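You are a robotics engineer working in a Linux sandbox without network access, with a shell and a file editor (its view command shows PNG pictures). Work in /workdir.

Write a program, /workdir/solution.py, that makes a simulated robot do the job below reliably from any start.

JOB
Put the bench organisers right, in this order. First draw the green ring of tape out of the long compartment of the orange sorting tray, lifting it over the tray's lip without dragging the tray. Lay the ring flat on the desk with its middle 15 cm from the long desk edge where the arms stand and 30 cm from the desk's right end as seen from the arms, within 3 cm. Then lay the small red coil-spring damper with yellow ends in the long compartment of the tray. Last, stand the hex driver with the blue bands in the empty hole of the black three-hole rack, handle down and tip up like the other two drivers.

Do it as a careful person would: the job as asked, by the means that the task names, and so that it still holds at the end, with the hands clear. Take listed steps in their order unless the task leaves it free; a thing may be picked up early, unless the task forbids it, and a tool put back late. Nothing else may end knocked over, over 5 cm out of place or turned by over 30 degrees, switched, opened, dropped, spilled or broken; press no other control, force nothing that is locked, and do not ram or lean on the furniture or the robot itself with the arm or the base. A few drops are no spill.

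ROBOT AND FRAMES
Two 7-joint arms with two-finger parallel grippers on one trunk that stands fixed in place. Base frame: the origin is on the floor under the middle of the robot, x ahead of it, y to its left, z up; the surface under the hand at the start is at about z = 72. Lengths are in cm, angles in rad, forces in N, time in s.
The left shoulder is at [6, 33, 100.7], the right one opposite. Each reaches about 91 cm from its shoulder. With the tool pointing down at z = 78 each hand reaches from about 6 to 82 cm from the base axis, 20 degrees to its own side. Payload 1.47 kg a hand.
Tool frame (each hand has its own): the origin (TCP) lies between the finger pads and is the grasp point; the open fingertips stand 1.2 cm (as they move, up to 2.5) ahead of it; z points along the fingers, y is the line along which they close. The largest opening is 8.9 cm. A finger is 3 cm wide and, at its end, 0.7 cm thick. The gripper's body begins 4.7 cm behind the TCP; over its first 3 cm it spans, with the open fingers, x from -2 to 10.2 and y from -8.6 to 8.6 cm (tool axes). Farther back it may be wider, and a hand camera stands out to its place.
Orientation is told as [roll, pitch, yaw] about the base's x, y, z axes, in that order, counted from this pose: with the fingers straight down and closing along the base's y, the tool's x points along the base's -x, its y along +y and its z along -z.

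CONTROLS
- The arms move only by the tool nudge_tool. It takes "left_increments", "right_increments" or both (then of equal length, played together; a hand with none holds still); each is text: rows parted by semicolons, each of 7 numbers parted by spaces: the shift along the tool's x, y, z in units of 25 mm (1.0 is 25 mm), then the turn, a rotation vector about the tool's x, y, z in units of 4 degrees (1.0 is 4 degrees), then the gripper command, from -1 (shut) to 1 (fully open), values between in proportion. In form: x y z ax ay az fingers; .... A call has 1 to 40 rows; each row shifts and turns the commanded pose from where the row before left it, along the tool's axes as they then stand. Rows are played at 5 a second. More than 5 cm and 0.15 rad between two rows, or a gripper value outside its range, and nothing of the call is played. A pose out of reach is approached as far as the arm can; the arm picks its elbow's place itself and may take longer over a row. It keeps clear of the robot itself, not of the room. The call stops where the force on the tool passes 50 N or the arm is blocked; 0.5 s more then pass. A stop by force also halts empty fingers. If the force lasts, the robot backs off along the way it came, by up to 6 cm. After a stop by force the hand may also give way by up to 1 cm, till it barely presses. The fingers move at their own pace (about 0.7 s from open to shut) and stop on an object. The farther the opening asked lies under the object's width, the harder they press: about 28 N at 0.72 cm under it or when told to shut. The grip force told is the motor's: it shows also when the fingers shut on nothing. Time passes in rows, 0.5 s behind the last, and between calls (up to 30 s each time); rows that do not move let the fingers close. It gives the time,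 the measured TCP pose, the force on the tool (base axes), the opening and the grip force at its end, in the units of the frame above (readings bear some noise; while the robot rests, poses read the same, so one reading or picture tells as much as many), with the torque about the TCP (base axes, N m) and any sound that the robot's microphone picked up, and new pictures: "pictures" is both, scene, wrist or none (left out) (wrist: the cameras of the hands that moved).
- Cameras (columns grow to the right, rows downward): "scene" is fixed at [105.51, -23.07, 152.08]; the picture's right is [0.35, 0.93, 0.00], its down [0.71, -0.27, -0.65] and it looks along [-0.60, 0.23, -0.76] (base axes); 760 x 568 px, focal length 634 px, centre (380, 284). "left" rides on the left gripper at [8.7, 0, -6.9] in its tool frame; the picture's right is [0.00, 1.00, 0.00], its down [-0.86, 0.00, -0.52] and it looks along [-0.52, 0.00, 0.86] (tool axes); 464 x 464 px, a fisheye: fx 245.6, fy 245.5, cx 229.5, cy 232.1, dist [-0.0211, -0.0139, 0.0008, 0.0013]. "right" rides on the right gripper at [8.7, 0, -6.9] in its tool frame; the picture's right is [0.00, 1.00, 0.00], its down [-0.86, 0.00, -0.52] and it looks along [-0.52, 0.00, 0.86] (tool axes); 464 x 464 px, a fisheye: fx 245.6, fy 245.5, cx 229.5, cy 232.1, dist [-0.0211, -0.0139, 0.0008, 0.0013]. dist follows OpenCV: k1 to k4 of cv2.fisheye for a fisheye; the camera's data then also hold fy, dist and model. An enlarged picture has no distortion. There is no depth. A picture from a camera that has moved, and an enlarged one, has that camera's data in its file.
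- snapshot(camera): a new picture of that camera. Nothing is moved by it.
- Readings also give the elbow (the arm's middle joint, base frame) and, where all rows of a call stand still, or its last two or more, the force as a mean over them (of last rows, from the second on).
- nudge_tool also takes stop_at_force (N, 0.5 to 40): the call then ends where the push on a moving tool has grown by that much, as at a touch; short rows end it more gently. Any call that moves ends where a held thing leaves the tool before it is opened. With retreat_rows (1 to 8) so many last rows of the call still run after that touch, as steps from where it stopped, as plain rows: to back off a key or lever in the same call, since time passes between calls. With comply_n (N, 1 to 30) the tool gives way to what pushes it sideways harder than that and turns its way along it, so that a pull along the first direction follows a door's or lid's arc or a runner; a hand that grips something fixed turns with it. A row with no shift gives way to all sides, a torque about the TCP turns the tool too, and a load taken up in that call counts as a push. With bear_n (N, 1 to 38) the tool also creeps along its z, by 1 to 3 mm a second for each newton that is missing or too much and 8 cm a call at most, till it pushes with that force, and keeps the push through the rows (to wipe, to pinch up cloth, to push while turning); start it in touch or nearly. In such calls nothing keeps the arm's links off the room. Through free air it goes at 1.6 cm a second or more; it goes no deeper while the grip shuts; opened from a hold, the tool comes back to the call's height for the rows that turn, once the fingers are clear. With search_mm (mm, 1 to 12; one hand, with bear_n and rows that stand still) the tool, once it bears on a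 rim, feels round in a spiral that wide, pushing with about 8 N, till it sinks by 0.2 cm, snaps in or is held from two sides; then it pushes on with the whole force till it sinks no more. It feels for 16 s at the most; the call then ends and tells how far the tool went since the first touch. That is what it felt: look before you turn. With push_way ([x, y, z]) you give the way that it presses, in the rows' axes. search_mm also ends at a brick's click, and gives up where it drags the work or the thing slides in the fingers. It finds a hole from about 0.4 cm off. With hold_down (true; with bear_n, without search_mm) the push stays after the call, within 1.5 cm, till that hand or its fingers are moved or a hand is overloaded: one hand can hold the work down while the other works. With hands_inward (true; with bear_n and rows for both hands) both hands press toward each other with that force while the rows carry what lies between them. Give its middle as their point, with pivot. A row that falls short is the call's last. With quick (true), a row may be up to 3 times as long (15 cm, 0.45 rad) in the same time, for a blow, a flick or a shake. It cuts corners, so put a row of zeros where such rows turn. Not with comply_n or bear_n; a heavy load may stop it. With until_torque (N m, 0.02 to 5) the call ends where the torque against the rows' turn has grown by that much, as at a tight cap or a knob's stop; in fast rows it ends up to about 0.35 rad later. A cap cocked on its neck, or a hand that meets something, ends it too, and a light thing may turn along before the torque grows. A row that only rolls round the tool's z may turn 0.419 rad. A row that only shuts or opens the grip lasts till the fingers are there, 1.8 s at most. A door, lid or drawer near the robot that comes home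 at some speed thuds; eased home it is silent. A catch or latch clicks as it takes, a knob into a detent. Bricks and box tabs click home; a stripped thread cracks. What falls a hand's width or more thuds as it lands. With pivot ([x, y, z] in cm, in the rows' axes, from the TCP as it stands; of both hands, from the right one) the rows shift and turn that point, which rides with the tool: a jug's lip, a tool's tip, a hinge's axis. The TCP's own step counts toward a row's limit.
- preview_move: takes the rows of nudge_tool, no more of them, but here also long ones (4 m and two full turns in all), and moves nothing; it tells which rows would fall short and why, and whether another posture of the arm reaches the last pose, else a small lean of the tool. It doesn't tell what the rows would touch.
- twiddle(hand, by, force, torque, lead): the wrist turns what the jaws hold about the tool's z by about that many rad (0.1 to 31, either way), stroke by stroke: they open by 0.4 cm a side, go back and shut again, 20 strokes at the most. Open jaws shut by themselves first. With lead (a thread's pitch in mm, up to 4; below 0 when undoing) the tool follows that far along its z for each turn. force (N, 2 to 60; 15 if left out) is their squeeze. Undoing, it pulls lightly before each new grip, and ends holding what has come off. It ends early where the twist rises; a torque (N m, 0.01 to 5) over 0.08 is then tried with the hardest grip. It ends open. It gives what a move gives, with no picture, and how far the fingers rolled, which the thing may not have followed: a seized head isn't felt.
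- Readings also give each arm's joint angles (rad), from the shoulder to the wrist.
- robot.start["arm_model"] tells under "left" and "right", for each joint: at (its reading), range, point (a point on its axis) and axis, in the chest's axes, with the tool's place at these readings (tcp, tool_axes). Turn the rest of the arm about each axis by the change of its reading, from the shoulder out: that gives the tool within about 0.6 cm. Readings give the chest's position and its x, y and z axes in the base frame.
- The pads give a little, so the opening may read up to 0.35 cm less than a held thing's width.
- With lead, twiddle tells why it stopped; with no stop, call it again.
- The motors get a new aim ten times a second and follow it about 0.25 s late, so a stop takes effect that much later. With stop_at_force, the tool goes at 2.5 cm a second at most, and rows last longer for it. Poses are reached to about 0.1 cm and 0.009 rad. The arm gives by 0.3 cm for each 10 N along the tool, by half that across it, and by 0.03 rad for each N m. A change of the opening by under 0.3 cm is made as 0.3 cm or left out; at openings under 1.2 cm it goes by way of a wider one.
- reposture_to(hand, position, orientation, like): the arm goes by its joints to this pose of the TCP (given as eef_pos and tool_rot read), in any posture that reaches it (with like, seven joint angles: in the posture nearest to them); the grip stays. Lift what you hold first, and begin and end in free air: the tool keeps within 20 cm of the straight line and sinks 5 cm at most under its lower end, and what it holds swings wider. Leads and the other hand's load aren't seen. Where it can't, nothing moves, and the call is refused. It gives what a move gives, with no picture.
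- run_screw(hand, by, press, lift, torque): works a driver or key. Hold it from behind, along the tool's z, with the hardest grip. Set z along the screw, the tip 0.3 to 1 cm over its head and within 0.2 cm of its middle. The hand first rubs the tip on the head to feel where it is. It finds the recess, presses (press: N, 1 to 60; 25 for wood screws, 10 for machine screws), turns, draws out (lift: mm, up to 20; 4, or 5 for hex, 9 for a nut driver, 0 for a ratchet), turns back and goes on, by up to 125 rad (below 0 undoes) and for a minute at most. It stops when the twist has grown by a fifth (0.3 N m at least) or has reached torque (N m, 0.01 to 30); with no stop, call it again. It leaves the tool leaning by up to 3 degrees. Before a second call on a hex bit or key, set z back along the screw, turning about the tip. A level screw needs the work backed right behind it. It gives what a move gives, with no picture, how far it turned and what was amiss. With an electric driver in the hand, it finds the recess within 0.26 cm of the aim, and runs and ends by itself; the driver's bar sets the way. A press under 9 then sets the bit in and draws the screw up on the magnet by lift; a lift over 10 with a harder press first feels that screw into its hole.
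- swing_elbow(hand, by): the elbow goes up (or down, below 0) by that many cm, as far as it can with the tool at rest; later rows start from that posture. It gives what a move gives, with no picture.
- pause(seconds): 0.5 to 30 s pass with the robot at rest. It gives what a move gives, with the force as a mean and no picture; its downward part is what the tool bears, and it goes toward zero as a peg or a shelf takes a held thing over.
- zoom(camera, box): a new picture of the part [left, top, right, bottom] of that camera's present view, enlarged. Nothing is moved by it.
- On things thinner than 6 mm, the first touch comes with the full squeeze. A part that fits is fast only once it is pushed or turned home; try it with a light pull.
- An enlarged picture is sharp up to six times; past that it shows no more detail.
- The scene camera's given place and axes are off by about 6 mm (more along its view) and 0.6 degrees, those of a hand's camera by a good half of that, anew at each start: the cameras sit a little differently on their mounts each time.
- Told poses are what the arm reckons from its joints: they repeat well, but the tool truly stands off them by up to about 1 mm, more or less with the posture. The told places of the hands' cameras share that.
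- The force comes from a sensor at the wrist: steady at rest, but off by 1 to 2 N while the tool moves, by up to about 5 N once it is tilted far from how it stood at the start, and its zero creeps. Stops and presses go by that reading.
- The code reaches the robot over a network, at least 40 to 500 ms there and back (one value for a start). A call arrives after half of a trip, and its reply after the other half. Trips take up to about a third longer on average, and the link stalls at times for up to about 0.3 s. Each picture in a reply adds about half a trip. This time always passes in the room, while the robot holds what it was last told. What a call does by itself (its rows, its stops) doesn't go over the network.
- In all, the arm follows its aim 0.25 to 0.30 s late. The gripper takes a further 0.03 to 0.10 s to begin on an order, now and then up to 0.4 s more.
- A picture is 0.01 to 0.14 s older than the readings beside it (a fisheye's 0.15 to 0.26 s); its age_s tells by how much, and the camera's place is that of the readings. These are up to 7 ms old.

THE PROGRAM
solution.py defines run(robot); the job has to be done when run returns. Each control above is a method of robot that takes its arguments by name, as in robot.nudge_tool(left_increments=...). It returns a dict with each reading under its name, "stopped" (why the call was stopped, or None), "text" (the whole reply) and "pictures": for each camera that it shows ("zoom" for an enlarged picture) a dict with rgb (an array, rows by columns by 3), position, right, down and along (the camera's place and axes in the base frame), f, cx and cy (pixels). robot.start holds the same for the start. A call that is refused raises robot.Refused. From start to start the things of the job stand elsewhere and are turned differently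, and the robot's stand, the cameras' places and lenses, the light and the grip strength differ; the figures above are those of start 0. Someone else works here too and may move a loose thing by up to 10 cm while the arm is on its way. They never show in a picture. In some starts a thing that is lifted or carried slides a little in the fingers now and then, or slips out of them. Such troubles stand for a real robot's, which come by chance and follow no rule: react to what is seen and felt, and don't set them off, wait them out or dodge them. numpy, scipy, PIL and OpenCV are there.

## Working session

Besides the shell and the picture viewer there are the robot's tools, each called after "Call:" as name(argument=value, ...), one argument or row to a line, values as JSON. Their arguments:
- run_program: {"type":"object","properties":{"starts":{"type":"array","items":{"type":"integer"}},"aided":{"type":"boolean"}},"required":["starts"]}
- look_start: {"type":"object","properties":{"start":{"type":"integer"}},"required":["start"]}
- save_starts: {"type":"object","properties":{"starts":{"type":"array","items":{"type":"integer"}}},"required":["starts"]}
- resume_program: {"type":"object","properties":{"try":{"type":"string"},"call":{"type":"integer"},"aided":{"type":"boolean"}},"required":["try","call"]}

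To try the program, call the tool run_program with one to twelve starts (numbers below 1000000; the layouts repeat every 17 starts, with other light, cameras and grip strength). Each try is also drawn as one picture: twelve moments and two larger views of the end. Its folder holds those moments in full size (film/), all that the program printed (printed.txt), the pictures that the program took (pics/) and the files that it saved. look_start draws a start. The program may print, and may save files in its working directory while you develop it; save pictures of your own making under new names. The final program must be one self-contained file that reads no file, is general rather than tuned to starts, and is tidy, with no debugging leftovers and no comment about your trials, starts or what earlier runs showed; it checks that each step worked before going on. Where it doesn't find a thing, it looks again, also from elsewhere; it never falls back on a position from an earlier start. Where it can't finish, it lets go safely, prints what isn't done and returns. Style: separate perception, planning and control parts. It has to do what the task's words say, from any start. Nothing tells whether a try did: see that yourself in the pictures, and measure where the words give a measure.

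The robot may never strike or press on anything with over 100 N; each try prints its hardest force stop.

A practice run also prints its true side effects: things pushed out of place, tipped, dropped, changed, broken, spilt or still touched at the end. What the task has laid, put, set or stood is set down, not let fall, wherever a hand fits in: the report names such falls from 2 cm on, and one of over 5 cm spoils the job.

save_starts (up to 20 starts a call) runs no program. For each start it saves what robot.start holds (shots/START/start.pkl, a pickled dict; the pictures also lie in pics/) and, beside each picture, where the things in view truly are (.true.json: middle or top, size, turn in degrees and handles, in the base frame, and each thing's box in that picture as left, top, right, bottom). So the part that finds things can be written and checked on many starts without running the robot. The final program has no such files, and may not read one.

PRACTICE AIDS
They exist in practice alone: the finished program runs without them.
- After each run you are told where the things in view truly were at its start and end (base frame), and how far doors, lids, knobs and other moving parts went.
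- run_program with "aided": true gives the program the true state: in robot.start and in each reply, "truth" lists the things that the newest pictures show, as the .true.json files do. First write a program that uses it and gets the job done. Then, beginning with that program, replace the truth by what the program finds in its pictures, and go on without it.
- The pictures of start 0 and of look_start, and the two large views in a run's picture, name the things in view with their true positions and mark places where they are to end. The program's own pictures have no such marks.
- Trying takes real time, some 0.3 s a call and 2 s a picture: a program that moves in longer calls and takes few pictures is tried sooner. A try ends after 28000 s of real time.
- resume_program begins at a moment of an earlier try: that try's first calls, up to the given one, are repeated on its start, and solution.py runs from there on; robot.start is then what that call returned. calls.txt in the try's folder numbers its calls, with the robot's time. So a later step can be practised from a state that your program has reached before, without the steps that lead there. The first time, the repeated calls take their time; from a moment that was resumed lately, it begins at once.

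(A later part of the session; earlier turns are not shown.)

```bash
cd /workdir; cat dev/s0_head.py dev/s1a_camera.py
```

```text
"""Put the bench organisers right.

1. Lift the green tape ring out of the tray and lay it at the asked place on the desk.
2. Lay the red damper in the tray's long compartment.
3. Stand the blue-banded hex driver in the rack's empty hole.

The parts of this file: geometry, perception, planning, control, and the job itself.
Lengths are in cm, angles in rad, and places in the robot's base frame.
"""
from dataclasses import dataclass, replace

import cv2
import numpy as np
from scipy.optimize import least_squares, minimize
from scipy.spatial.transform import Rotation

# ======================================================================================
# The things of the job, the robot's hand, and geometry
# ======================================================================================

DESK_Z = 72.0
TAPE_FROM_EDGE, TAPE_FROM_END = 15.0, 30.0

TAPE_RADIUS, TAPE_CORE_RADIUS, TAPE_HEIGHT = 3.1, 2.05, 1.9
TRAY_LENGTH, TRAY_WIDTH, TRAY_HEIGHT, TRAY_FLOOR = 15.0, 13.0, 2.2, 0.4
BAY_OFFSET, BAY_LENGTH, BAY_WIDTH = 3.7, 12.4, 7.0     # the tray's long compartment
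DAMPER_RADIUS, DAMPER_END = 0.7, 2.2                   # its yellow ends, from its middle
DRIVER_LENGTH, DRIVER_RADIUS = 16.8, 0.8
DRIVER_SHAFT, DRIVER_TOP_BAND, DRIVER_END_BANDS = 2.3, -0.25, -7.0      # from its middle toward its tip
RACK_LENGTH, RACK_WIDTH, RACK_HEIGHT, RACK_FLOOR = 10.0, 4.0, 5.0, 0.4
HOLE_SIZE, HOLE_PITCH = 2.1, 3.2
STANDING_BAND = RACK_FLOOR + DRIVER_LENGTH / 2 + DRIVER_TOP_BAND - RACK_HEIGHT      # over the rack's top

FULL_OPENING = 8.9
FINGER_HALF_WIDTH = 1.5
CAMERA_IN_TOOL = np.array([8.7, 0.0, -6.9])

UP = np.array([0.0, 0.0, 1.0])
FINGERS_DOWN = np.diag([-1.0, 1.0, -1.0])


def wrap(angle, period=2 * np.pi):
    return (angle + period / 2) % period - period / 2


def heading(angle):
    return np.array([np.cos(angle), np.sin(angle), 0.0])


def bearing(vector):
    return float(np.arctan2(vector[1], vector[0]))


def at_height(point, z):
    return np.array([point[0], point[1], z], float)


def flat_distance(a, b):
    return float(np.hypot(a[0] - b[0], a[1] - b[1]))


def finger_reach(opening):
    """How far the fingertips stand ahead of the TCP; they swing on an arc as they close."""
    return float(np.interp(opening, [0.0, 1.6, 3.6, 6.2, 8.0, 8.9], [2.47, 2.55, 2.5, 2.12, 1.6, 1.25]))


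@dataclass(frozen=True, eq=False)
class Pose:
    """A tool pose whose closing line is level. The yaw is not wrapped: it tells the way round."""
    pos: np.ndarray
    yaw: float
    pitch: float = 0.0

    @property
    def axes(self):
        return Rotation.from_euler("xyz", [0.0, self.pitch, self.yaw]).as_matrix() @ FINGERS_DOWN

    def moved(self, shift):
        return replace(self, pos=self.pos + shift)

    def at(self, z):
        return replace(self, pos=at_height(self.pos, z))

    def steps_to(self, goal, shift, turn):
        """Evenly spaced poses up to the goal, no farther apart than shift and turn."""
        way, yaw, pitch = goal.pos - self.pos, goal.yaw - self.yaw, goal.pitch - self.pitch
        count = max(1, int(np.ceil(max(np.linalg.norm(way) / shift, np.hypot(yaw, pitch) / turn))))
        return [Pose(self.pos + way * k / count, self.yaw + yaw * k / count, self.pitch + pitch * k / count)
                for k in range(1, count)] + [goal]


def steps_along(start, poses, shift, turn):
    steps = []
    for before, after in zip([start, *poses], poses):
        steps += before.steps_to(after, shift, turn)
    return steps


# ======================================================================================
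# Perception: cameras and pictures
# ======================================================================================

@dataclass(frozen=True, eq=False)
class Camera:
    position: np.ndarray
    axes: np.ndarray          # columns: the picture's right, its down, and the line of sight
    focal: np.ndarray
    centre: np.ndarray
    size: tuple               # columns, rows
    fisheye: object           # the fisheye's coefficients, or None

    @classmethod
    def of(cls, picture):
        axes = np.column_stack([picture[key] for key in ("right", "down", "along")])
        return cls(np.array(picture["position"], float), Rotation.from_matrix(axes).as_matrix(),
                   np.array([picture["f"], picture.get("fy", picture["f"])], float),
                   np.array([picture["cx"], picture["cy"]], float), picture["rgb"].shape[1::-1],
                   np.array(picture["dist"], float) if picture.get("model") == "fisheye" else None)

    def project(self, points):
        """Pixels of points (..., 3); what lies behind the camera lands far outside the picture."""
        local = (np.asarray(points, float) - self.position) @ self.axes
        depth = np.maximum(local[..., 2:], 1e-3)
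        plane = local[..., :2] / depth
        if self.fisheye is not None:
            radius = np.linalg.norm(plane, axis=-1, keepdims=True) + 1e-9
            angle = np.arctan(radius)
            plane = plane / radius * angle * np.polyval([*self.fisheye[::-1], 1.0], angle ** 2)
        return np.where(local[..., 2:] > 1e-3, np.clip(plane * self.focal + self.centre, -1e4, 1e4), -1e4)

    def rays(self, pixels):
        plane = (np.asarray(pixels, float) - self.centre) / self.focal
        if self.fisheye is not None:
            radius = np.linalg.norm(plane, axis=-1, keepdims=True) + 1e-9
            angle = radius
            for _ in range(6):
                angle = radius / np.polyval([*self.fisheye[::-1], 1.0], angle ** 2)
            plane = plane / radius * np.tan(np.minimum(angle, 1.5))
        rays = np.concatenate([plane, np.ones_like(plane[..., :1])], axis=-1) @ self.axes.T
        return rays / np.linalg.norm(rays, axis=-1, keepdims=True)

    def on_plane(self, pixels, z):
        rays = self.rays(pixels)
        return self.position + rays * (z - self.position[2]) / np.minimum(rays[..., 2:], -1e-3)

    def box_around(self, point, radius):
        """The part of the picture that shows a ball, for a zoom; None if it is out of view."""
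        pixel = self.project(point)
        if np.any(pixel < 0) or np.any(pixel > self.size):
            return None
        span = radius * self.focal[0] / np.linalg.norm(point - self.position) / min(self.size)
        half = np.clip(span, 1 / 12, 0.35) * np.array(self.size)
        middle = np.clip(pixel, half, self.size - half)
        return [int(round(v)) for v in (*(middle - half), *(middle + half))]
```

```bash
cd /workdir; cat dev/s1b_things.py
```

```text
GRID = 0.25              # spacing of the level grids on which pictures are searched
HUES = {"red": (355, 24), "orange": (28, 22), "yellow": (60, 22), "green": (128, 45), "blue": (212, 32)}


def ramp(value, low, high):
    return np.clip((value - low) / (high - low), 0.0, 1.0)


class View:
    """A picture as layers: one for each colour (0 to 1), and "dark", on a log scale."""

    def __init__(self, picture):
        self.camera = Camera.of(picture)
        rgb = cv2.GaussianBlur(picture["rgb"].astype(np.float32), (0, 0), 0.7)
        top = rgb.max(axis=2)
        greyish = rgb[(top - rgb.min(axis=2) < 0.3 * top) & (top > 20) & (top < 220)]
        if len(greyish) > 1000:
            rgb /= np.median(greyish / greyish.mean(axis=1, keepdims=True), axis=0)
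        hue, saturation, value = cv2.split(cv2.cvtColor(rgb, cv2.COLOR_RGB2HSV))
        strength = ramp(saturation * value / (value + 15), 0.08, 0.45)
        self.layers = {name: strength * ramp(np.abs(wrap(hue - middle, 360)), spread, spread / 2)
                       for name, (middle, spread) in HUES.items()}
        self.layers["dark"] = np.log(263 / (rgb.mean(axis=2) + 8))

    def sample(self, layer, points):
        """The layer's values at points (rows, columns, 3)."""
        pixels = self.camera.project(points).astype(np.float32)
        border = cv2.BORDER_REPLICATE if layer == "dark" else cv2.BORDER_CONSTANT
        return np.concatenate([cv2.remap(self.layers[layer], part, None, cv2.INTER_LINEAR, borderMode=border)
                               for part in np.split(pixels, range(30000, len(pixels), 30000))])

    def spots(self, layer, area, size, count):
        """The points of a level grid where a spot of about this size stands out in the layer, the clearest first."""
        plan, blur = self.sample(layer, area), 0.3 * size / GRID
        relief = cv2.GaussianBlur(plan, (0, 0), blur) - cv2.GaussianBlur(plan, (0, 0), 2.5 * blur)
        peak = (relief > 0.01) & (relief >= cv2.dilate(relief, np.ones((7, 7))))
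        return area[peak][np.argsort(-relief[peak])[:count]]


def lattice(xs, ys, z=0.0):
    """Points (len(xs), len(ys), 3) on a level grid."""
    return np.stack(np.meshgrid(np.array(xs, float), np.array(ys, float), [z], indexing="ij"), axis=-1)[:, :, 0]


# ======================================================================================
# Perception: finding the things
# ======================================================================================

@dataclass(frozen=True, eq=False)
class Sighting:
    pos: np.ndarray
    yaw: float
    score: float


class Guesses:
    """Many guesses (x, y, yaw) at a thing's place, for reading a view at the thing's own points."""

    def __init__(self, view, places, z):
        self.view = view
        self.origin = np.c_[places[:, :2], np.full(len(places), z)][:, None]
        self.ahead = np.c_[np.cos(places[:, 2]), np.sin(places[:, 2]), np.zeros(len(places))][:, None]
        self.left = np.cross(UP, self.ahead)

    def read(self, layer, points, radius=0.0):
        """Values (guess, point). With a radius, the points lie on the seen side of a lying cylinder."""
        along, across, up = np.reshape(points, (-1, 3)).T[..., None]
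        world = self.origin + along * self.ahead + across * self.left + up * UP
        if radius:
            toward = self.view.camera.position - self.origin
            toward -= self.ahead * np.sum(toward * self.ahead, axis=-1, keepdims=True)
            world += radius * toward / np.linalg.norm(toward, axis=-1, keepdims=True)
        return self.view.sample(layer, world)

    def mean(self, layer, points, radius=0.0):
        return self.read(layer, points, radius).mean(axis=1)


def all_of(*cues):
    """High only where every cue is."""
    return np.prod(np.clip(cues, 1e-4, None), axis=0) ** (1 / len(cues))


def circle(radius, count=20):
    return radius * np.array([heading(angle) for angle in np.arange(count) * 2 * np.pi / count])


def sides(length, width, count):
    """Points (4, count, 3) along the sides of a rectangle, short of its corners."""
    run = np.linspace(-0.38, 0.38, count)
    return np.array([lattice([sign * length / 2], run * width)[0] for sign in (1, -1)]
                    + [lattice(run * length, [sign * width / 2])[:, 0] for sign in (1, -1)])


def match_tape(at):
    """A green ring round a core that is not green."""
    ring = at.read("green", circle(TAPE_CORE_RADIUS + 0.15)) + at.read("green", circle(TAPE_RADIUS - 0.3))
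    quarters = (ring / 2 - at.read("green", circle(TAPE_CORE_RADIUS - 0.15))).reshape(len(ring), 4, -1).mean(axis=2)
    return all_of(*quarters.T) - at.mean("green", circle(1.0, 6))


def match_tray(at):
    """Orange up to the outline of a box, and not beyond it."""
    def orange(margin):
        rim = sides(TRAY_LENGTH + 2 * margin, TRAY_WIDTH + 2 * margin, 6)
        return np.minimum(at.read("orange", rim), at.read("orange", rim - TRAY_HEIGHT * UP))
    step = (orange(-0.2) + orange(-0.8) - orange(0.2) - orange(0.8)) / 2
    return np.clip(step.reshape(len(step), 4, -1).mean(axis=2), 0.0, None).mean(axis=1)


def match_damper(at):
    """Two yellow ends with a red coil between them."""
    across = [-0.45, 0.0, 0.45]
    ends = [at.mean("yellow", lattice([sign * DAMPER_END], across), 0.4)
            - at.mean("yellow", lattice([sign * DAMPER_END], [-1.0, 1.0]), 0.4)
            - at.mean("yellow", lattice([sign * (DAMPER_END - 1.1), sign * (DAMPER_END + 1.1)], [0.0]), 0.4)
            for sign in (1, -1)]
    coil = np.linspace(-1.6, 1.6, 12)
    red = at.mean("red", lattice(coil, across), 0.4) - at.mean("red", lattice(coil[::2], [-1.1, 1.1]), 0.4)
    return all_of(*ends, 2 * red)


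def match_driver(at):
    """Blue bands at both ends of a handle, and a thin copper shaft ahead of it."""
    bands = [at.mean("blue", lattice(np.add(middle, [-spread, 0, spread]), [-0.5, 0.0, 0.5]), 0.6)
             - at.mean("blue", lattice([middle], [-1.2, 1.2]), 0.6)
             - at.mean("blue", lattice([middle - 1.4, middle + 1.4], [0.0]), 0.6) / 2
             for middle, spread in ((DRIVER_TOP_BAND, 0.15), (DRIVER_END_BANDS, 0.45))]
    shaft = [at.mean("orange", lattice(run, [-0.06, 0.06])) - at.mean("orange", lattice(run, [-0.5, 0.5]))
             for run in np.linspace(DRIVER_SHAFT + 0.3, DRIVER_LENGTH / 2 - 0.3, 8).reshape(2, -1)]
    return all_of(*bands, *shaft)


def match_square(at):
    """A dark square, the size of a hole of the rack, in an even and lighter frame."""
    step = sum(sign * at.read("dark", sides(HOLE_SIZE + margin, HOLE_SIZE + margin, 6))
               for sign, margin in ((-1, 0.2), (-1, 0.6), (1, -0.2), (1, -0.6))) / 2
    contrast = all_of(*step.reshape(len(step), 4, -1).mean(axis=2).T)
    unevenness = at.read("dark", sides(HOLE_SIZE + 0.9, HOLE_SIZE + 0.9, 4)).std(axis=1)
    return contrast / (contrast + 0.2 + 2 * unevenness)


def match_standing(at, colour, place):
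    """The copper shaft of a driver that stands in the rack; with a colour, also its top band."""
    def ridge(layer, up, inner, outer):
        middle = np.array([place, 0.0, up])
        return at.read(layer, middle + circle(inner, 6)).max(axis=1) - at.mean(layer, middle + circle(outer, 6))
    shaft = np.mean([ridge("orange", STANDING_BAND + up, 0.15, 0.8) for up in (3.5, 5.0, 6.5)], axis=0)
    return all_of(shaft, ridge(colour, STANDING_BAND, 0.7, 1.9)) if colour else shaft


def match_neighbours(at):
    """Two drivers, one of them red-banded, that stand in line with a hole."""
    return np.max([all_of(match_standing(at, "red", red * HOLE_PITCH), match_standing(at, None, other * HOLE_PITCH))
                   for red, other in ((1, 2), (2, 1), (1, -1))], axis=0)


def match_empty_hole(at):
    return all_of(match_square(at), match_neighbours(at))


def match_stood_driver(at):
    return match_standing(at, "blue", 0.0)


@dataclass(frozen=True)
class Kind:
    """How a thing is recognised."""
    name: str
    match: object       # scores guesses at its place
    z: float            # height of its origin
    radius: float       # of a ball that holds it
    layer: str          # the layer in which it shows as spots
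    spot_size: float
    spots: tuple        # where they lie along its axis
    turns: int          # directions to try
    period: float       # the turn after which it looks the same
    sure: float         # the score that a close view of it reaches


TAPE = Kind("green tape ring", match_tape, DESK_Z + TRAY_FLOOR / 2 + TAPE_HEIGHT, 6.0,
            "green", 1.0, (2.55,), 36, 1e-9, 0.35)
TRAY = Kind("orange tray", match_tray, DESK_Z + TRAY_HEIGHT, 13.0,
            "orange", 1.0, (0.0, 3.5, 7.0), 36, np.pi, 0.48)
DAMPER = Kind("red damper", match_damper, DESK_Z + DAMPER_RADIUS, 6.0,
              "yellow", 1.0, (DAMPER_END,), 36, np.pi, 0.45)
DRIVER = Kind("blue-banded driver", match_driver, DESK_Z + DRIVER_RADIUS, 12.0,
              "blue", 1.0, (DRIVER_TOP_BAND, DRIVER_END_BANDS), 120, 2 * np.pi, 0.38)
HOLE = Kind("rack's empty hole", match_empty_hole, DESK_Z + RACK_HEIGHT, 12.0,
            "dark", HOLE_SIZE, (0.0,), 120, 2 * np.pi, 0.55)


def climb(score, start, steps, rounds):
    """The best point near the start, by grids of five steps a side that shrink round the best so far."""
    offsets = np.stack(np.meshgrid(*[np.arange(-2, 3)] * len(start)), axis=-1).reshape(-1, len(start))
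    offsets = offsets[np.argsort(np.abs(offsets).sum(axis=1))] * steps
    for k in range(rounds):
        points = start + offsets * 0.6 ** k
        scores = score(points)
        start = points[np.argmax(scores)]
    return start, float(scores.max())


def fit(view, match, pos, yaw, turn):
    """The best match within about a centimetre of a place; turn is the first step in yaw."""
    best, score = climb(lambda places: match(Guesses(view, places, pos[2])),
                        np.array([pos[0], pos[1], yaw]), np.array([0.25, 0.25, turn]), 7)
    return Sighting(at_height(best, pos[2]), best[2], score)


def find(view, kind, near, reach):
    """Places within reach of a point where the view shows something like the thing, the likeliest first."""
    span = np.arange(-reach - kind.radius, reach + kind.radius, GRID)
    spots = view.spots(kind.layer, lattice(near[0] + span, near[1] + span, kind.z), kind.spot_size, 120)
    places = np.array([(*(spot - along * heading(yaw))[:2], yaw) for spot in spots for along in kind.spots
                       for yaw in np.arange(kind.turns) * 2 * np.pi / kind.turns]).reshape(-1, 3)
    places = places[np.linalg.norm(places[:, :2] - near[:2], axis=1) < reach]
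    if len(places):
        places = places[np.argsort(-kind.match(Guesses(view, places, kind.z)))]
    sightings = []
    while len(places) and len(sightings) < 6:
        sightings.append(fit(view, kind.match, at_height(places[0], kind.z), places[0, 2], 3.0 / kind.turns))
        places = places[np.linalg.norm(places[:, :2] - places[0, :2], axis=1) > 1.5]
    return sorted(sightings, key=lambda seen: -seen.score)


def recognise(view, kind, near, reach):
    """The thing, where the view surely shows it within reach of a point; else None."""
    return next((seen for seen in find(view, kind, near, reach) if seen.score >= kind.sure), None)
```

```bash
cd /workdir; cat dev/s1c_desk.py dev/s3_control.py
```

```text
# ======================================================================================
# Perception: the desk's edges, and the driver's seat in the fingers
# ======================================================================================

@dataclass(frozen=True, eq=False)
class Desk:
    corner: np.ndarray      # where the edge at the robot meets the right end
    yaw: float              # from that edge across the desk

    def point(self, from_edge, from_end):
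        return self.corner + from_edge * heading(self.yaw) + from_end * heading(self.yaw + np.pi / 2)


def floor_borders(view, step=0.4):
    """Points at desk height where grey gives way to the brown floor, each with its slope toward the floor."""
    area = lattice(np.arange(8.0, 120.0, step), np.arange(-110.0, 110.0, step), DESK_Z)
    floor = cv2.GaussianBlur(ramp(view.sample("orange", area), 0.1, 0.45), (0, 0), 1.0)
    slope = np.stack(np.gradient(floor), axis=-1) * step
    lit = cv2.erode((view.sample("dark", area) < 3.0).astype(np.uint8), np.ones((3, 3))) > 0
    pixels = view.camera.project(area)
    in_view = np.all((pixels > 3) & (pixels + 4 < view.camera.size), axis=-1)
    border = lit & in_view & (np.linalg.norm(slope, axis=-1) > 0.04 * step)
    return area[border][:, :2], slope[border]


def longest_edge(points, slopes, outward, least):
    """Offset and seen length of the best straight border that faces outward, at an offset over the least."""
    normal = heading(outward)[:2]
    weight, offset = slopes @ normal, points @ normal
    facing = weight > 0.9 * np.linalg.norm(slopes, axis=1)
    counts, bins = np.histogram(offset[facing], np.arange(least, least + 110.0, 0.2), weights=weight[facing])
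    lengths = np.convolve(counts, np.hanning(13), "same")
    return bins[np.argmax(lengths)] + 0.1, lengths.max()


def find_desk(views, on_desk):
    """The desk that holds a point, from its long edge on the robot's side and its right end; None if unclear."""
    points, slopes = (np.concatenate(part) for part in zip(*map(floor_borders, views)))
    best, best_length = None, 0.0
    for yaw in np.radians(np.arange(-70.0, 70.0, 0.5)):
        back, right = heading(yaw + np.pi), heading(yaw - np.pi / 2)
        edge, edge_length = longest_edge(points, slopes, yaw + np.pi, on_desk @ back + 4.0)
        end, end_length = longest_edge(points, slopes, yaw - np.pi / 2, on_desk @ right + 4.0)
        if edge < 0 and min(edge_length, end_length) > 15.0 and 2 * edge_length + end_length > best_length:
            best, best_length = Desk(at_height(edge * back + end * right, DESK_Z), yaw), 2 * edge_length + end_length
    return best


def driver_profile(views, seats):
    """The colours along the held driver, as read at each seat and scaled for correlation.

    A seat is the x and z of the driver's middle and the angle of its axis, in the tool's frame.
    The views, one of the shaft and one of the handle, are in that frame too.
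    """
    x, z, angle = np.reshape(seats, (-1, 3)).T[..., None]

    def stretch(view, layer, middle, half, across, radius):
        along, side, _ = lattice(middle + np.arange(-half, half, 0.05), across).reshape(-1, 3).T
        out = np.sqrt(np.clip(radius ** 2 - side ** 2, 0.0, None))
        points = np.stack([x + along * np.cos(angle) + out * np.sin(angle), side + 0 * x,
                           z + along * np.sin(angle) - out * np.cos(angle)], axis=-1)
        return view.sample(layer, points).reshape(len(x), -1, len(across))

    shaft = [stretch(views[0], "orange", middle, half, np.linspace(-0.6, 0.6, 17), 0.0)
             for middle, half in ((DRIVER_LENGTH / 2, 0.7), (DRIVER_SHAFT, 1.0))]
    bands = [stretch(views[1], "blue", middle, half, np.linspace(-0.4, 0.4, 9), DRIVER_RADIUS)
             for middle, half in ((DRIVER_TOP_BAND - 0.3, 1.4), (DRIVER_END_BANDS, 1.5))]
    parts = [part.max(axis=2) - np.median(part, axis=2) for part in shaft] + [part.mean(axis=2) for part in bands]
    parts = [part - part.mean(axis=1, keepdims=True) for part in parts]
    return np.hstack([part / (np.linalg.norm(part, axis=1, keepdims=True) + 1e-3) for part in parts]) / 2


def follow_seat(profile, views, seat):
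    """The seat near this one at which the views show the driver's known profile, and how well (1 at best)."""
    def score(seats):
        return driver_profile(views, seats) @ profile - 0.02 * (seats[:, 1] - seat[1]) ** 2

    starts = seat + np.array([[x, z, turn] for x in np.arange(-2.1, 2.2, 0.3) for z in (-0.3, 0.0, 0.3)
                              for turn in np.arange(-0.3, 0.31, 0.03)])
    climbs = [climb(score, start, np.array([0.1, 0.1, 0.012]), 7) for start in starts[np.argsort(-score(starts))[:4]]]
    return max(climbs, key=lambda result: result[1])


# ======================================================================================
# Control
# ======================================================================================

class Setback(Exception):
    """A step did not go as planned; it may be tried again."""


class Station:
    """The robot, its newest readings, its two arms and its fixed camera."""

    def __init__(self, robot):
        self.robot = robot
        self.readings = dict(robot.start)
        self.scene = Camera.of(robot.start["pictures"]["scene"])
        self.arms = {side: Arm(self, side) for side in ("left", "right")}

    def call(self, control, **arguments):
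        try:
            reply = getattr(self.robot, control)(**arguments)
        except self.robot.Refused as refusal:
            raise Setback(f"{control} was refused: {refusal}") from refusal
        self.readings.update(reply)
        return reply

    def snapshot(self, name):
        return View(self.call("snapshot", camera=name)["pictures"][name])

    def zoom(self, name, box):
        return View(self.call("zoom", camera=name, box=box)["pictures"]["zoom"])


class Arm:
    def __init__(self, station, side):
        start = station.robot.start
        self.station, self.side = station, side
        self.model = Kinematics(start["arm_model"][side], np.array(start["chest position"]), start["chest axes"])
        self.aimed_yaw = 0.0
        self.aimed_opening = FULL_OPENING
        camera = Camera.of(start["pictures"][side])
        self.mount = replace(camera, position=(camera.position - self.pose.pos) @ self.axes,
                             axes=self.axes.T @ camera.axes)

    # ---- readings

    def _read(self, name):
        return np.array(self.station.readings[f"{self.side}_{name}"], float)

    @property
    def other(self):
        return self.station.arms["left" if self.side == "right" else "right"]

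    @property
    def joints(self):
        return self._read("joint angles")

    @property
    def opening(self):
        return float(self._read("width"))

    @property
    def axes(self):
        return Rotation.from_euler("xyz", self._read("tool_rot")).as_matrix() @ FINGERS_DOWN

    @property
    def pose(self):
        axes = self.axes
        yaw = self.aimed_yaw + wrap(bearing(axes[:, 1]) - np.pi / 2 - self.aimed_yaw)
        return Pose(self._read("eef_pos"), yaw, float(np.arctan2(axes[2, 0], -axes[2, 2])))

    @property
    def camera(self):
        return replace(self.mount, position=self.pose.pos + self.axes @ self.mount.position,
                       axes=self.axes @ self.mount.axes)

    @property
    def outline(self):
        return self.model.outline(self.joints)

    # ---- moves

    def _send(self, rows, **options):
        """Play rows of (shift, turn) in the tool's axes; returns why the arm was stopped, or None."""
        fingers = 2 * self.aimed_opening / FULL_OPENING - 1
        text = ";".join(" ".join(f"{value:.5f}" for value in (*(shift / 2.5), *(np.degrees(turn) / 4), fingers))
                        for shift, turn in rows)
        return self.station.call("nudge_tool", **{f"{self.side}_increments": text}, **options)["stopped"]

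    def _play(self, steps, **options):
        pos, axes, rows = self.pose.pos, self.axes, []
        for step in steps:
            rows.append((axes.T @ (step.pos - pos), Rotation.from_matrix(axes.T @ step.axes).as_rotvec()))
            pos, axes = step.pos, step.axes
        for first in range(0, len(rows), 40):
            self.aimed_yaw = steps[first:first + 40][-1].yaw
            stopped = self._send(rows[first:first + 40], **options)
            if stopped:
                return stopped
        return None

    def _check_arrival(self, goal, stopped):
        if stopped:
            raise Setback(f"the {self.side} arm was stopped: {stopped}")
        off = Rotation.from_matrix(self.axes.T @ goal.axes).magnitude()
        if np.linalg.norm(self.pose.pos - goal.pos) > 0.5 or off > 0.05:
            raise Setback(f"the {self.side} arm fell short of its goal")

    def move(self, *poses, pace=3.0):
        """Go along straight lines through the poses, pace cm to a row."""
        steps = steps_along(self.pose, poses, pace, min(0.13, 0.06 * pace))
        self._check_arrival(poses[-1], self._play(steps))

    def feel(self, goal, force=3.5, pace=0.2):
        """Go slowly toward the goal until something is touched; tells whether it was."""
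        stopped = self._play(self.pose.steps_to(goal, pace, 0.03), stop_at_force=force)
        if stopped and "force" in stopped:
            return True
        self._check_arrival(goal, stopped)
        return False

    def swing(self, goal, posture):
        """Go by the joints to a posture, in stretches short enough to keep to the planned way."""
        start = self.joints
        count = int(np.ceil(np.abs(posture - start).max() / 1.0))
        for k in range(1, count + 1):
            joints = start + (posture - start) * k / count
            tcp, tool = (part[0] for part in self.model.forward(joints[None])[:2])
            if k == count:
                tcp, tool = goal.pos, goal.axes
            angles = Rotation.from_matrix(tool @ FINGERS_DOWN).as_euler("xyz")
            stopped = self.station.call("reposture_to", hand=self.side, position=tcp.tolist(),
                                        orientation=angles.tolist(), like=joints.tolist())["stopped"]
            if stopped:
                raise Setback(f"the {self.side} arm was stopped: {stopped}")
        self.aimed_yaw = goal.yaw
        self._check_arrival(goal, None)

    def run(self, steps, pace=3.0):
        """Play the steps of a plan."""
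        waiting = []
        for pose, posture in steps:
            if posture is None:
                waiting.append(pose)
                continue
            if waiting:
                self.move(*waiting, pace=pace)
                waiting = []
            self.swing(pose, posture)
        if waiting:
            self.move(*waiting, pace=pace)

    def set_fingers(self, opening):
        self.aimed_opening = opening
        self._send([(np.zeros(3), np.zeros(3))])

    def shift(self, way, pace=2.0):
        """Move by a vector from wherever the tool is, without turning it; returns why it was stopped."""
        count = int(np.clip(np.ceil(np.linalg.norm(way) / pace), 1, 40))
        return self._send([(self.axes.T @ way / count, np.zeros(3))] * count)

    def plan(self, legs, start=None):
        """A plan for the legs: from where the arm is, or with a swing to the start first."""
        return plan_route(self.model, self.joints, self.other.outline, start or self.pose, legs, start is not None)

    # ---- its camera

    def snapshot(self):
        return self.station.snapshot(self.side)

    def look(self, point, radius):
        box = self.camera.box_around(point, radius)
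        return self.station.zoom(self.side, box) if box else self.snapshot()
```

```bash
cd /workdir; cat dev/s2_planning.py
```

```text
# ======================================================================================
# Planning: arm postures
# ======================================================================================

TRAVEL_Z = 97.0          # height of the TCP for moves across the desk
CLUTTER_Z = 91.0         # nothing on the desk is taller
MAST = np.outer(np.arange(72.0, 150.0, 6.0), UP)[None]     # the pole between the shoulders
HAND_POINTS = np.array([[0, 0, -2], [0, 5.5, -6], [0, -5.5, -6], [8, 0, -8], [-3.5, 0, -10], [0, 0, -16], [0, 0, -24]])
BEAM = 120               # postures kept at each step of a search


def _turns(axes, angles):
    """Rotation matrices about unit axes (n, 3) by angles (n,)."""
    return Rotation.from_rotvec(axes * angles[:, None]).as_matrix()


def _beads(start, end, count):
    return start[:, None] + (end - start)[:, None] * np.linspace(0, 1, count)[None, :, None]


def _gap(a, b):
    """Least distance between two sets of points, for each posture."""
    return np.linalg.norm(a[:, :, None] - b[:, None], axis=-1).min(axis=(1, 2))


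class Kinematics:
    """One arm's model. Every method works on many postures (n, 7) at once."""

    def __init__(self, model, chest_position, chest_axes):
        chest = np.array(chest_axes, float).T
        self.zero = np.array(model["at"], float)
        self.low, self.high = np.array(model["range"], float).T
        self.points = np.array(model["point"]) @ chest.T + chest_position
        self.axes = np.array(model["axis"]) @ chest.T
        self.axes /= np.linalg.norm(self.axes, axis=1, keepdims=True)
        self.tcp = chest @ model["tcp"] + chest_position
        self.tool = chest @ np.array(model["tool_axes"], float).T
        self.shoulder = self.points[0]
        self.shunned = []       # postures in which the arm got stuck

    def forward(self, q):
        """The TCP, the tool's axes, and each joint's point and axis."""
        turn, shift = np.tile(np.eye(3), (len(q), 1, 1)), np.zeros((len(q), 3))
        points, axes = [], []
        for k in range(7):
            points.append(turn @ self.points[k] + shift)
            axes.append(turn @ self.axes[k])
            joint = _turns(axes[k], q[:, k] - self.zero[k])
            turn = joint @ turn
            shift = np.einsum("nij,nj->ni", joint, shift - points[k]) + points[k]
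        return turn @ self.tcp + shift, turn @ self.tool, np.stack(points, 1), np.stack(axes, 1)

    @staticmethod
    def _jacobian(tcp, points, axes):
        return np.concatenate([np.cross(axes, tcp[:, None] - points) / 100, axes], 2).transpose(0, 2, 1)

    def close_in(self, q, pose, rounds):
        """Least joint motion toward the pose, which is how the arm follows its rows."""
        goal_axes = pose.axes
        for _ in range(rounds):
            tcp, tool, points, axes = self.forward(q)
            error = np.c_[(pose.pos - tcp) / 100,
                          Rotation.from_matrix(goal_axes @ tool.transpose(0, 2, 1)).as_rotvec()]
            jac = self._jacobian(tcp, points, axes)
            gram = jac @ jac.transpose(0, 2, 1) + 1e-5 * np.eye(6)
            step = np.einsum("nij,ni->nj", jac, np.linalg.solve(gram, error[..., None])[..., 0])
            q = q + step / np.maximum(1.0, np.abs(step).max(axis=1, keepdims=True) / 0.5)
        return q, np.linalg.norm(error, axis=1)

    def postures(self, pose, count=400):
        """A spread of postures that put the tool at the pose."""
        seeds = np.random.default_rng(0).uniform(self.low, self.high, (count, 7))
        q, error = self.close_in(seeds, pose, 25)
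        q = wrap(q)
        return q[(error < 1e-3) & np.all((q > self.low) & (q < self.high), axis=1)]

    def _body(self, tcp, tool, points, axes):
        """Points on the shoulder with its column and the upper arm, on the forearm, and on the wrist and hand."""
        column = points[:, :1] - np.outer([6, 12, 18, 24], UP)
        shoulder = _beads(points[:, 0] - 4 * axes[:, 1], points[:, 0] + 7 * axes[:, 1], 2)
        inner = np.concatenate([column, shoulder, _beads(points[:, 0], points[:, 2], 6)], 1)
        hand = tcp[:, None] + np.einsum("nij,kj->nki", tool, HAND_POINTS)
        wrist = _beads(points[:, 4], points[:, 4] - 6 * axes[:, 5], 2)
        return inner, _beads(points[:, 3], points[:, 4], 6), np.concatenate([wrist, hand], 1)

    def outline(self, joints):
        return np.concatenate(self._body(*self.forward(joints[None])), 1)

    def strain(self, q, other):
        """How awkward each posture is: 0 is easy, and from 1 on it is not to be used."""
        tcp, tool, points, axes = self.forward(q)
        inner, forearm, outer = self._body(tcp, tool, points, axes)
        moving = np.concatenate([forearm, outer], 1)
        room = np.minimum(q - self.low, self.high - q)
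        ease = np.linalg.svd(self._jacobian(tcp, points, axes), compute_uv=False)[:, -1]
        margins = [(np.delete(room, 3, axis=1).min(axis=1), 0.1, 0.7),      # value, least, easy
                   (room[:, 3], 0.1, 0.35),
                   (ease, 0.025, 0.08),
                   (points[:, 3, 2] - DESK_Z, 24.0, 36.0),
                   (points[:, 4, 2] - DESK_Z, 8.0, 14.0),
                   (_gap(outer, inner), 13.5, 19.0),
                   (_gap(moving, MAST), 11.0, 16.0),
                   (_gap(moving, other), 16.0, 24.0)]
        return np.max([np.clip((easy - value) / (easy - least), 0, None) for value, least, easy in margins], axis=0)

    def risk(self, q):
        """How many of the shunned postures each posture lies near."""
        return sum(np.abs(q - bad).max(axis=1) < 1.0 for bad in self.shunned)

    def elbow_swung(self, q, pose, amount):
        """The postures after the joints have moved by this much with the tool at rest."""
        tcp, _, points, axes = self.forward(q)
        idle = np.linalg.svd(self._jacobian(tcp, points, axes))[2][:, -1]
        return self.close_in(q + amount * idle, pose, 3)

    def swing_is_clear(self, start, ends, other):
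        """Whether straight moves of the joints, to each of the ends, keep high and clear of the robot."""
        count = 16
        q = _beads(np.tile(start, (len(ends), 1)), ends, count).reshape(-1, 7)
        inner, forearm, outer = self._body(*self.forward(q))
        moving = np.concatenate([forearm, outer], 1)
        clear = ((moving[..., 2].min(axis=1) > CLUTTER_Z + 6.0) & (_gap(outer, inner) > 13.0)
                 & (_gap(moving, other) > 16.0) & (_gap(moving, MAST) > 12.0))
        return clear.reshape(-1, count).all(axis=1)


@dataclass(eq=False)
class Plan:
    """Steps of (pose, posture): with a posture the arm goes by its joints, without one by rows."""
    steps: list
    cost: float

    def up_to(self, goal):
        return self.steps[:1 + next(k for k, (pose, _) in enumerate(self.steps) if pose is goal)]


def plan_route(model, joints, other, start, legs, swing_first):
    """Beam search for easy postures along a route; None if there are none.

    Each leg is (pose, free). On a free leg the arm may swing its elbow; on the others it only follows rows.
    With swing_first the arm first goes to the start by its joints, else it is there already.
    """
    q, cost, trail = joints[None], np.zeros(1), []
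    if swing_first:
        q = model.postures(start)
        q = q[model.strain(q, other) < 1] if len(q) else q
        q = q[model.swing_is_clear(joints, q, other)] if len(q) else q
        if not len(q):
            return None
        cost = 0.05 * np.linalg.norm(q - joints, axis=1) + model.strain(q, other) ** 3 + model.risk(q)
        trail.append((start, q, np.zeros(len(q), int), np.ones(len(q), bool)))
    allowed = max(1.0, model.strain(q, other).min() + 0.05)
    for goal, free in legs:
        for pose in start.steps_to(goal, 5.0, 0.25):
            moved, error = model.close_in(q, pose, 4)
            options = [(moved, error)]
            if free:
                options += [model.elbow_swung(moved, pose, amount) for amount in (-0.35, 0.35)]
            parent = np.tile(np.arange(len(q)), len(options))
            by_joints = np.arange(len(parent)) >= len(q)
            moved, error = (np.concatenate(part) for part in zip(*options))
            strain = model.strain(moved, other)
            whirl = np.abs(moved - q[parent]).max(axis=1)
            total = cost[parent] + 0.3 * strain ** 3 + 0.1 * whirl ** 2 + 0.04 * by_joints + model.risk(moved)
            order = np.argsort(total)
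            order = order[((strain < allowed) & (error < 2e-3) & (whirl < 0.8))[order]]
            if not len(order):
                return None
            unlike = np.unique(np.round(moved[order] / 0.2), axis=0, return_index=True)[1]
            keep = order[np.sort(unlike)[:BEAM]]
            q, cost = moved[keep], total[keep]
            trail.append((pose, q, parent[keep], by_joints[keep]))
        start = goal
    steps, k = [], int(np.argmin(cost))
    for pose, postures, parent, by_joints in reversed(trail):
        steps.append((pose, postures[k] if by_joints[k] else None))
        k = parent[k]
    return Plan(steps[::-1], float(cost.min()))


def high_above(model, pose):
    """The pose at travel height, shifted where that would be too near the shoulder or too far from it."""
    way = pose.pos - model.shoulder
    reach = float(np.clip(np.hypot(way[0], way[1]), 33.0, 62.0))
    return replace(pose, pos=at_height(model.shoulder + reach * heading(bearing(way)), TRAVEL_Z))


# ======================================================================================
# Planning: grips and routes
# ======================================================================================

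CARRY_Z = 78.2           # of the TCP: what hangs in the fingers clears the tray's lip
CLEAR_Z = 84.0           # of the TCP: the hand is clear of what it worked on, and sees round it
DRIVER_GRIP_AT = -1.2    # from the driver's middle toward its tip


@dataclass(frozen=True)
class Grip:
    """Openings of the fingers for a thing: to come down over it, to squeeze it, as it is held, to let it go."""
    approach: float
    squeeze: float
    width: float
    release: float


GRIPS = {TAPE: Grip(8.0, 5.0, 2 * TAPE_RADIUS, 8.0),
         DAMPER: Grip(3.8, 0.0, 2 * DAMPER_RADIUS, 2.4),
         DRIVER: Grip(3.8, 0.0, 2 * DRIVER_RADIUS, 2.3)}


@dataclass(frozen=True, eq=False)
class Route:
    """A way to grasp a thing, and the legs that follow."""
    grasp: Pose
    onward: list
    penalty: float = 0.0

    @property
    def legs(self):
        return [(self.grasp.at(CLEAR_Z), True), (self.grasp, False), (self.grasp.at(CARRY_Z), False), *self.onward]


def re_aimed(pose, before, after):
    """The pose, carried along with a thing from one sighting to the next."""
    turn = after.yaw - before.yaw
    return Pose(after.pos + Rotation.from_rotvec(turn * UP).apply(pose.pos - before.pos), pose.yaw + turn, pose.pitch)


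def laying_legs(end):
    return [(end.at(CARRY_Z), True), (end, False), (end.at(CLEAR_Z), False)]


def bay_of(tray):
    """The middle of the floor of the tray's long compartment."""
    return at_height(tray.pos + BAY_OFFSET * heading(tray.yaw), DESK_Z + TRAY_FLOOR)


def in_bay(point, tray):
    way = point - bay_of(tray)
    return abs(way @ heading(tray.yaw)) < BAY_WIDTH / 2 and abs(way @ heading(tray.yaw + np.pi / 2)) < BAY_LENGTH / 2


def tape_routes(tape, tray, goal):
    """The fingers close along the compartment, or else along the tray's nearest side, where they have room."""
    away = bearing(tape.pos - tray.pos)
    yaw = tray.yaw if in_bay(tape.pos, tray) else away + wrap(tray.yaw - away, np.pi / 2)
    grasps = [Pose(at_height(tape.pos, DESK_Z + TRAY_FLOOR + 0.35 + finger_reach(GRIPS[TAPE].width)), yaw + flip)
              for flip in (0.0, np.pi)]
    return [Route(grasp, laying_legs(tape_end(grasp, goal))) for grasp in grasps]


def tape_end(grasp, goal):
    return replace(grasp, pos=at_height(goal, grasp.pos[2] - TRAY_FLOOR))


def damper_routes(damper, tray):
    z = DESK_Z + 0.15 + finger_reach(GRIPS[DAMPER].width)
    grasps = [Pose(at_height(damper.pos, z), damper.yaw + flip) for flip in (0.0, np.pi)]
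    return [Route(grasp, laying_legs(damper_end(grasp, tray))) for grasp in grasps]


def damper_end(grasp, tray):
    """The pose that lays the damper along the middle of the compartment."""
    return Pose(at_height(bay_of(tray), grasp.pos[2] + TRAY_FLOOR),
                grasp.yaw + wrap(tray.yaw + np.pi / 2 - grasp.yaw, np.pi))


def driver_seat(grasp, driver):
    """Where a driver that lies on the desk sits in the fingers."""
    middle = grasp.axes.T @ (driver.pos - grasp.pos)
    return np.array([middle[0], middle[2], grasp.pitch])


def driver_end(seat, hole, yaw):
    """The pose that holds the driver upright on the hole's floor."""
    upright = Pose(at_height(hole.pos, DESK_Z + RACK_FLOOR + DRIVER_LENGTH / 2), yaw, np.pi / 2 + seat[2])
    return upright.moved(-upright.axes @ [seat[0], 0.0, seat[1]])


def standing_legs(end):
    """To a pose in front of the rack, over the hole, down into it, and back out."""
    over = end.moved((RACK_HEIGHT + 1.2) * UP)
    return [(over.moved(9.0 * heading(end.yaw)), True), (over, True), (end, False),
            (end.moved(-7.0 * end.axes[:, 2]), False)]


def driver_routes(driver, hole, shoulder):
    """The hand leans toward the tip as it grasps, so that it stays clear of the desk once the driver is upright.

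    It comes to the rack from the side that faces the shoulder, and may turn either way round to get there.
    """
    facing = bearing(shoulder - hole.pos)
    facing += wrap(hole.yaw + np.pi / 2 - facing, np.pi)
    routes = []
    for lean, penalty in ((0.26, 0.0), (0.16, 0.8)):
        grasp = Pose(driver.pos + DRIVER_GRIP_AT * heading(driver.yaw), driver.yaw + np.pi, -lean)
        z = DESK_Z + finger_reach(GRIPS[DRIVER].approach) * np.cos(lean) + FINGER_HALF_WIDTH * np.sin(lean)
        grasp = grasp.moved(-grasp.axes[:, 2] * (z - driver.pos[2]) / np.cos(lean))
        turn = wrap(facing - grasp.yaw)
        for yaw in (grasp.yaw + turn, grasp.yaw + turn - np.copysign(2 * np.pi, turn)):
            routes.append(Route(grasp, standing_legs(driver_end(driver_seat(grasp, driver), hole, yaw)), penalty))
    return routes
```

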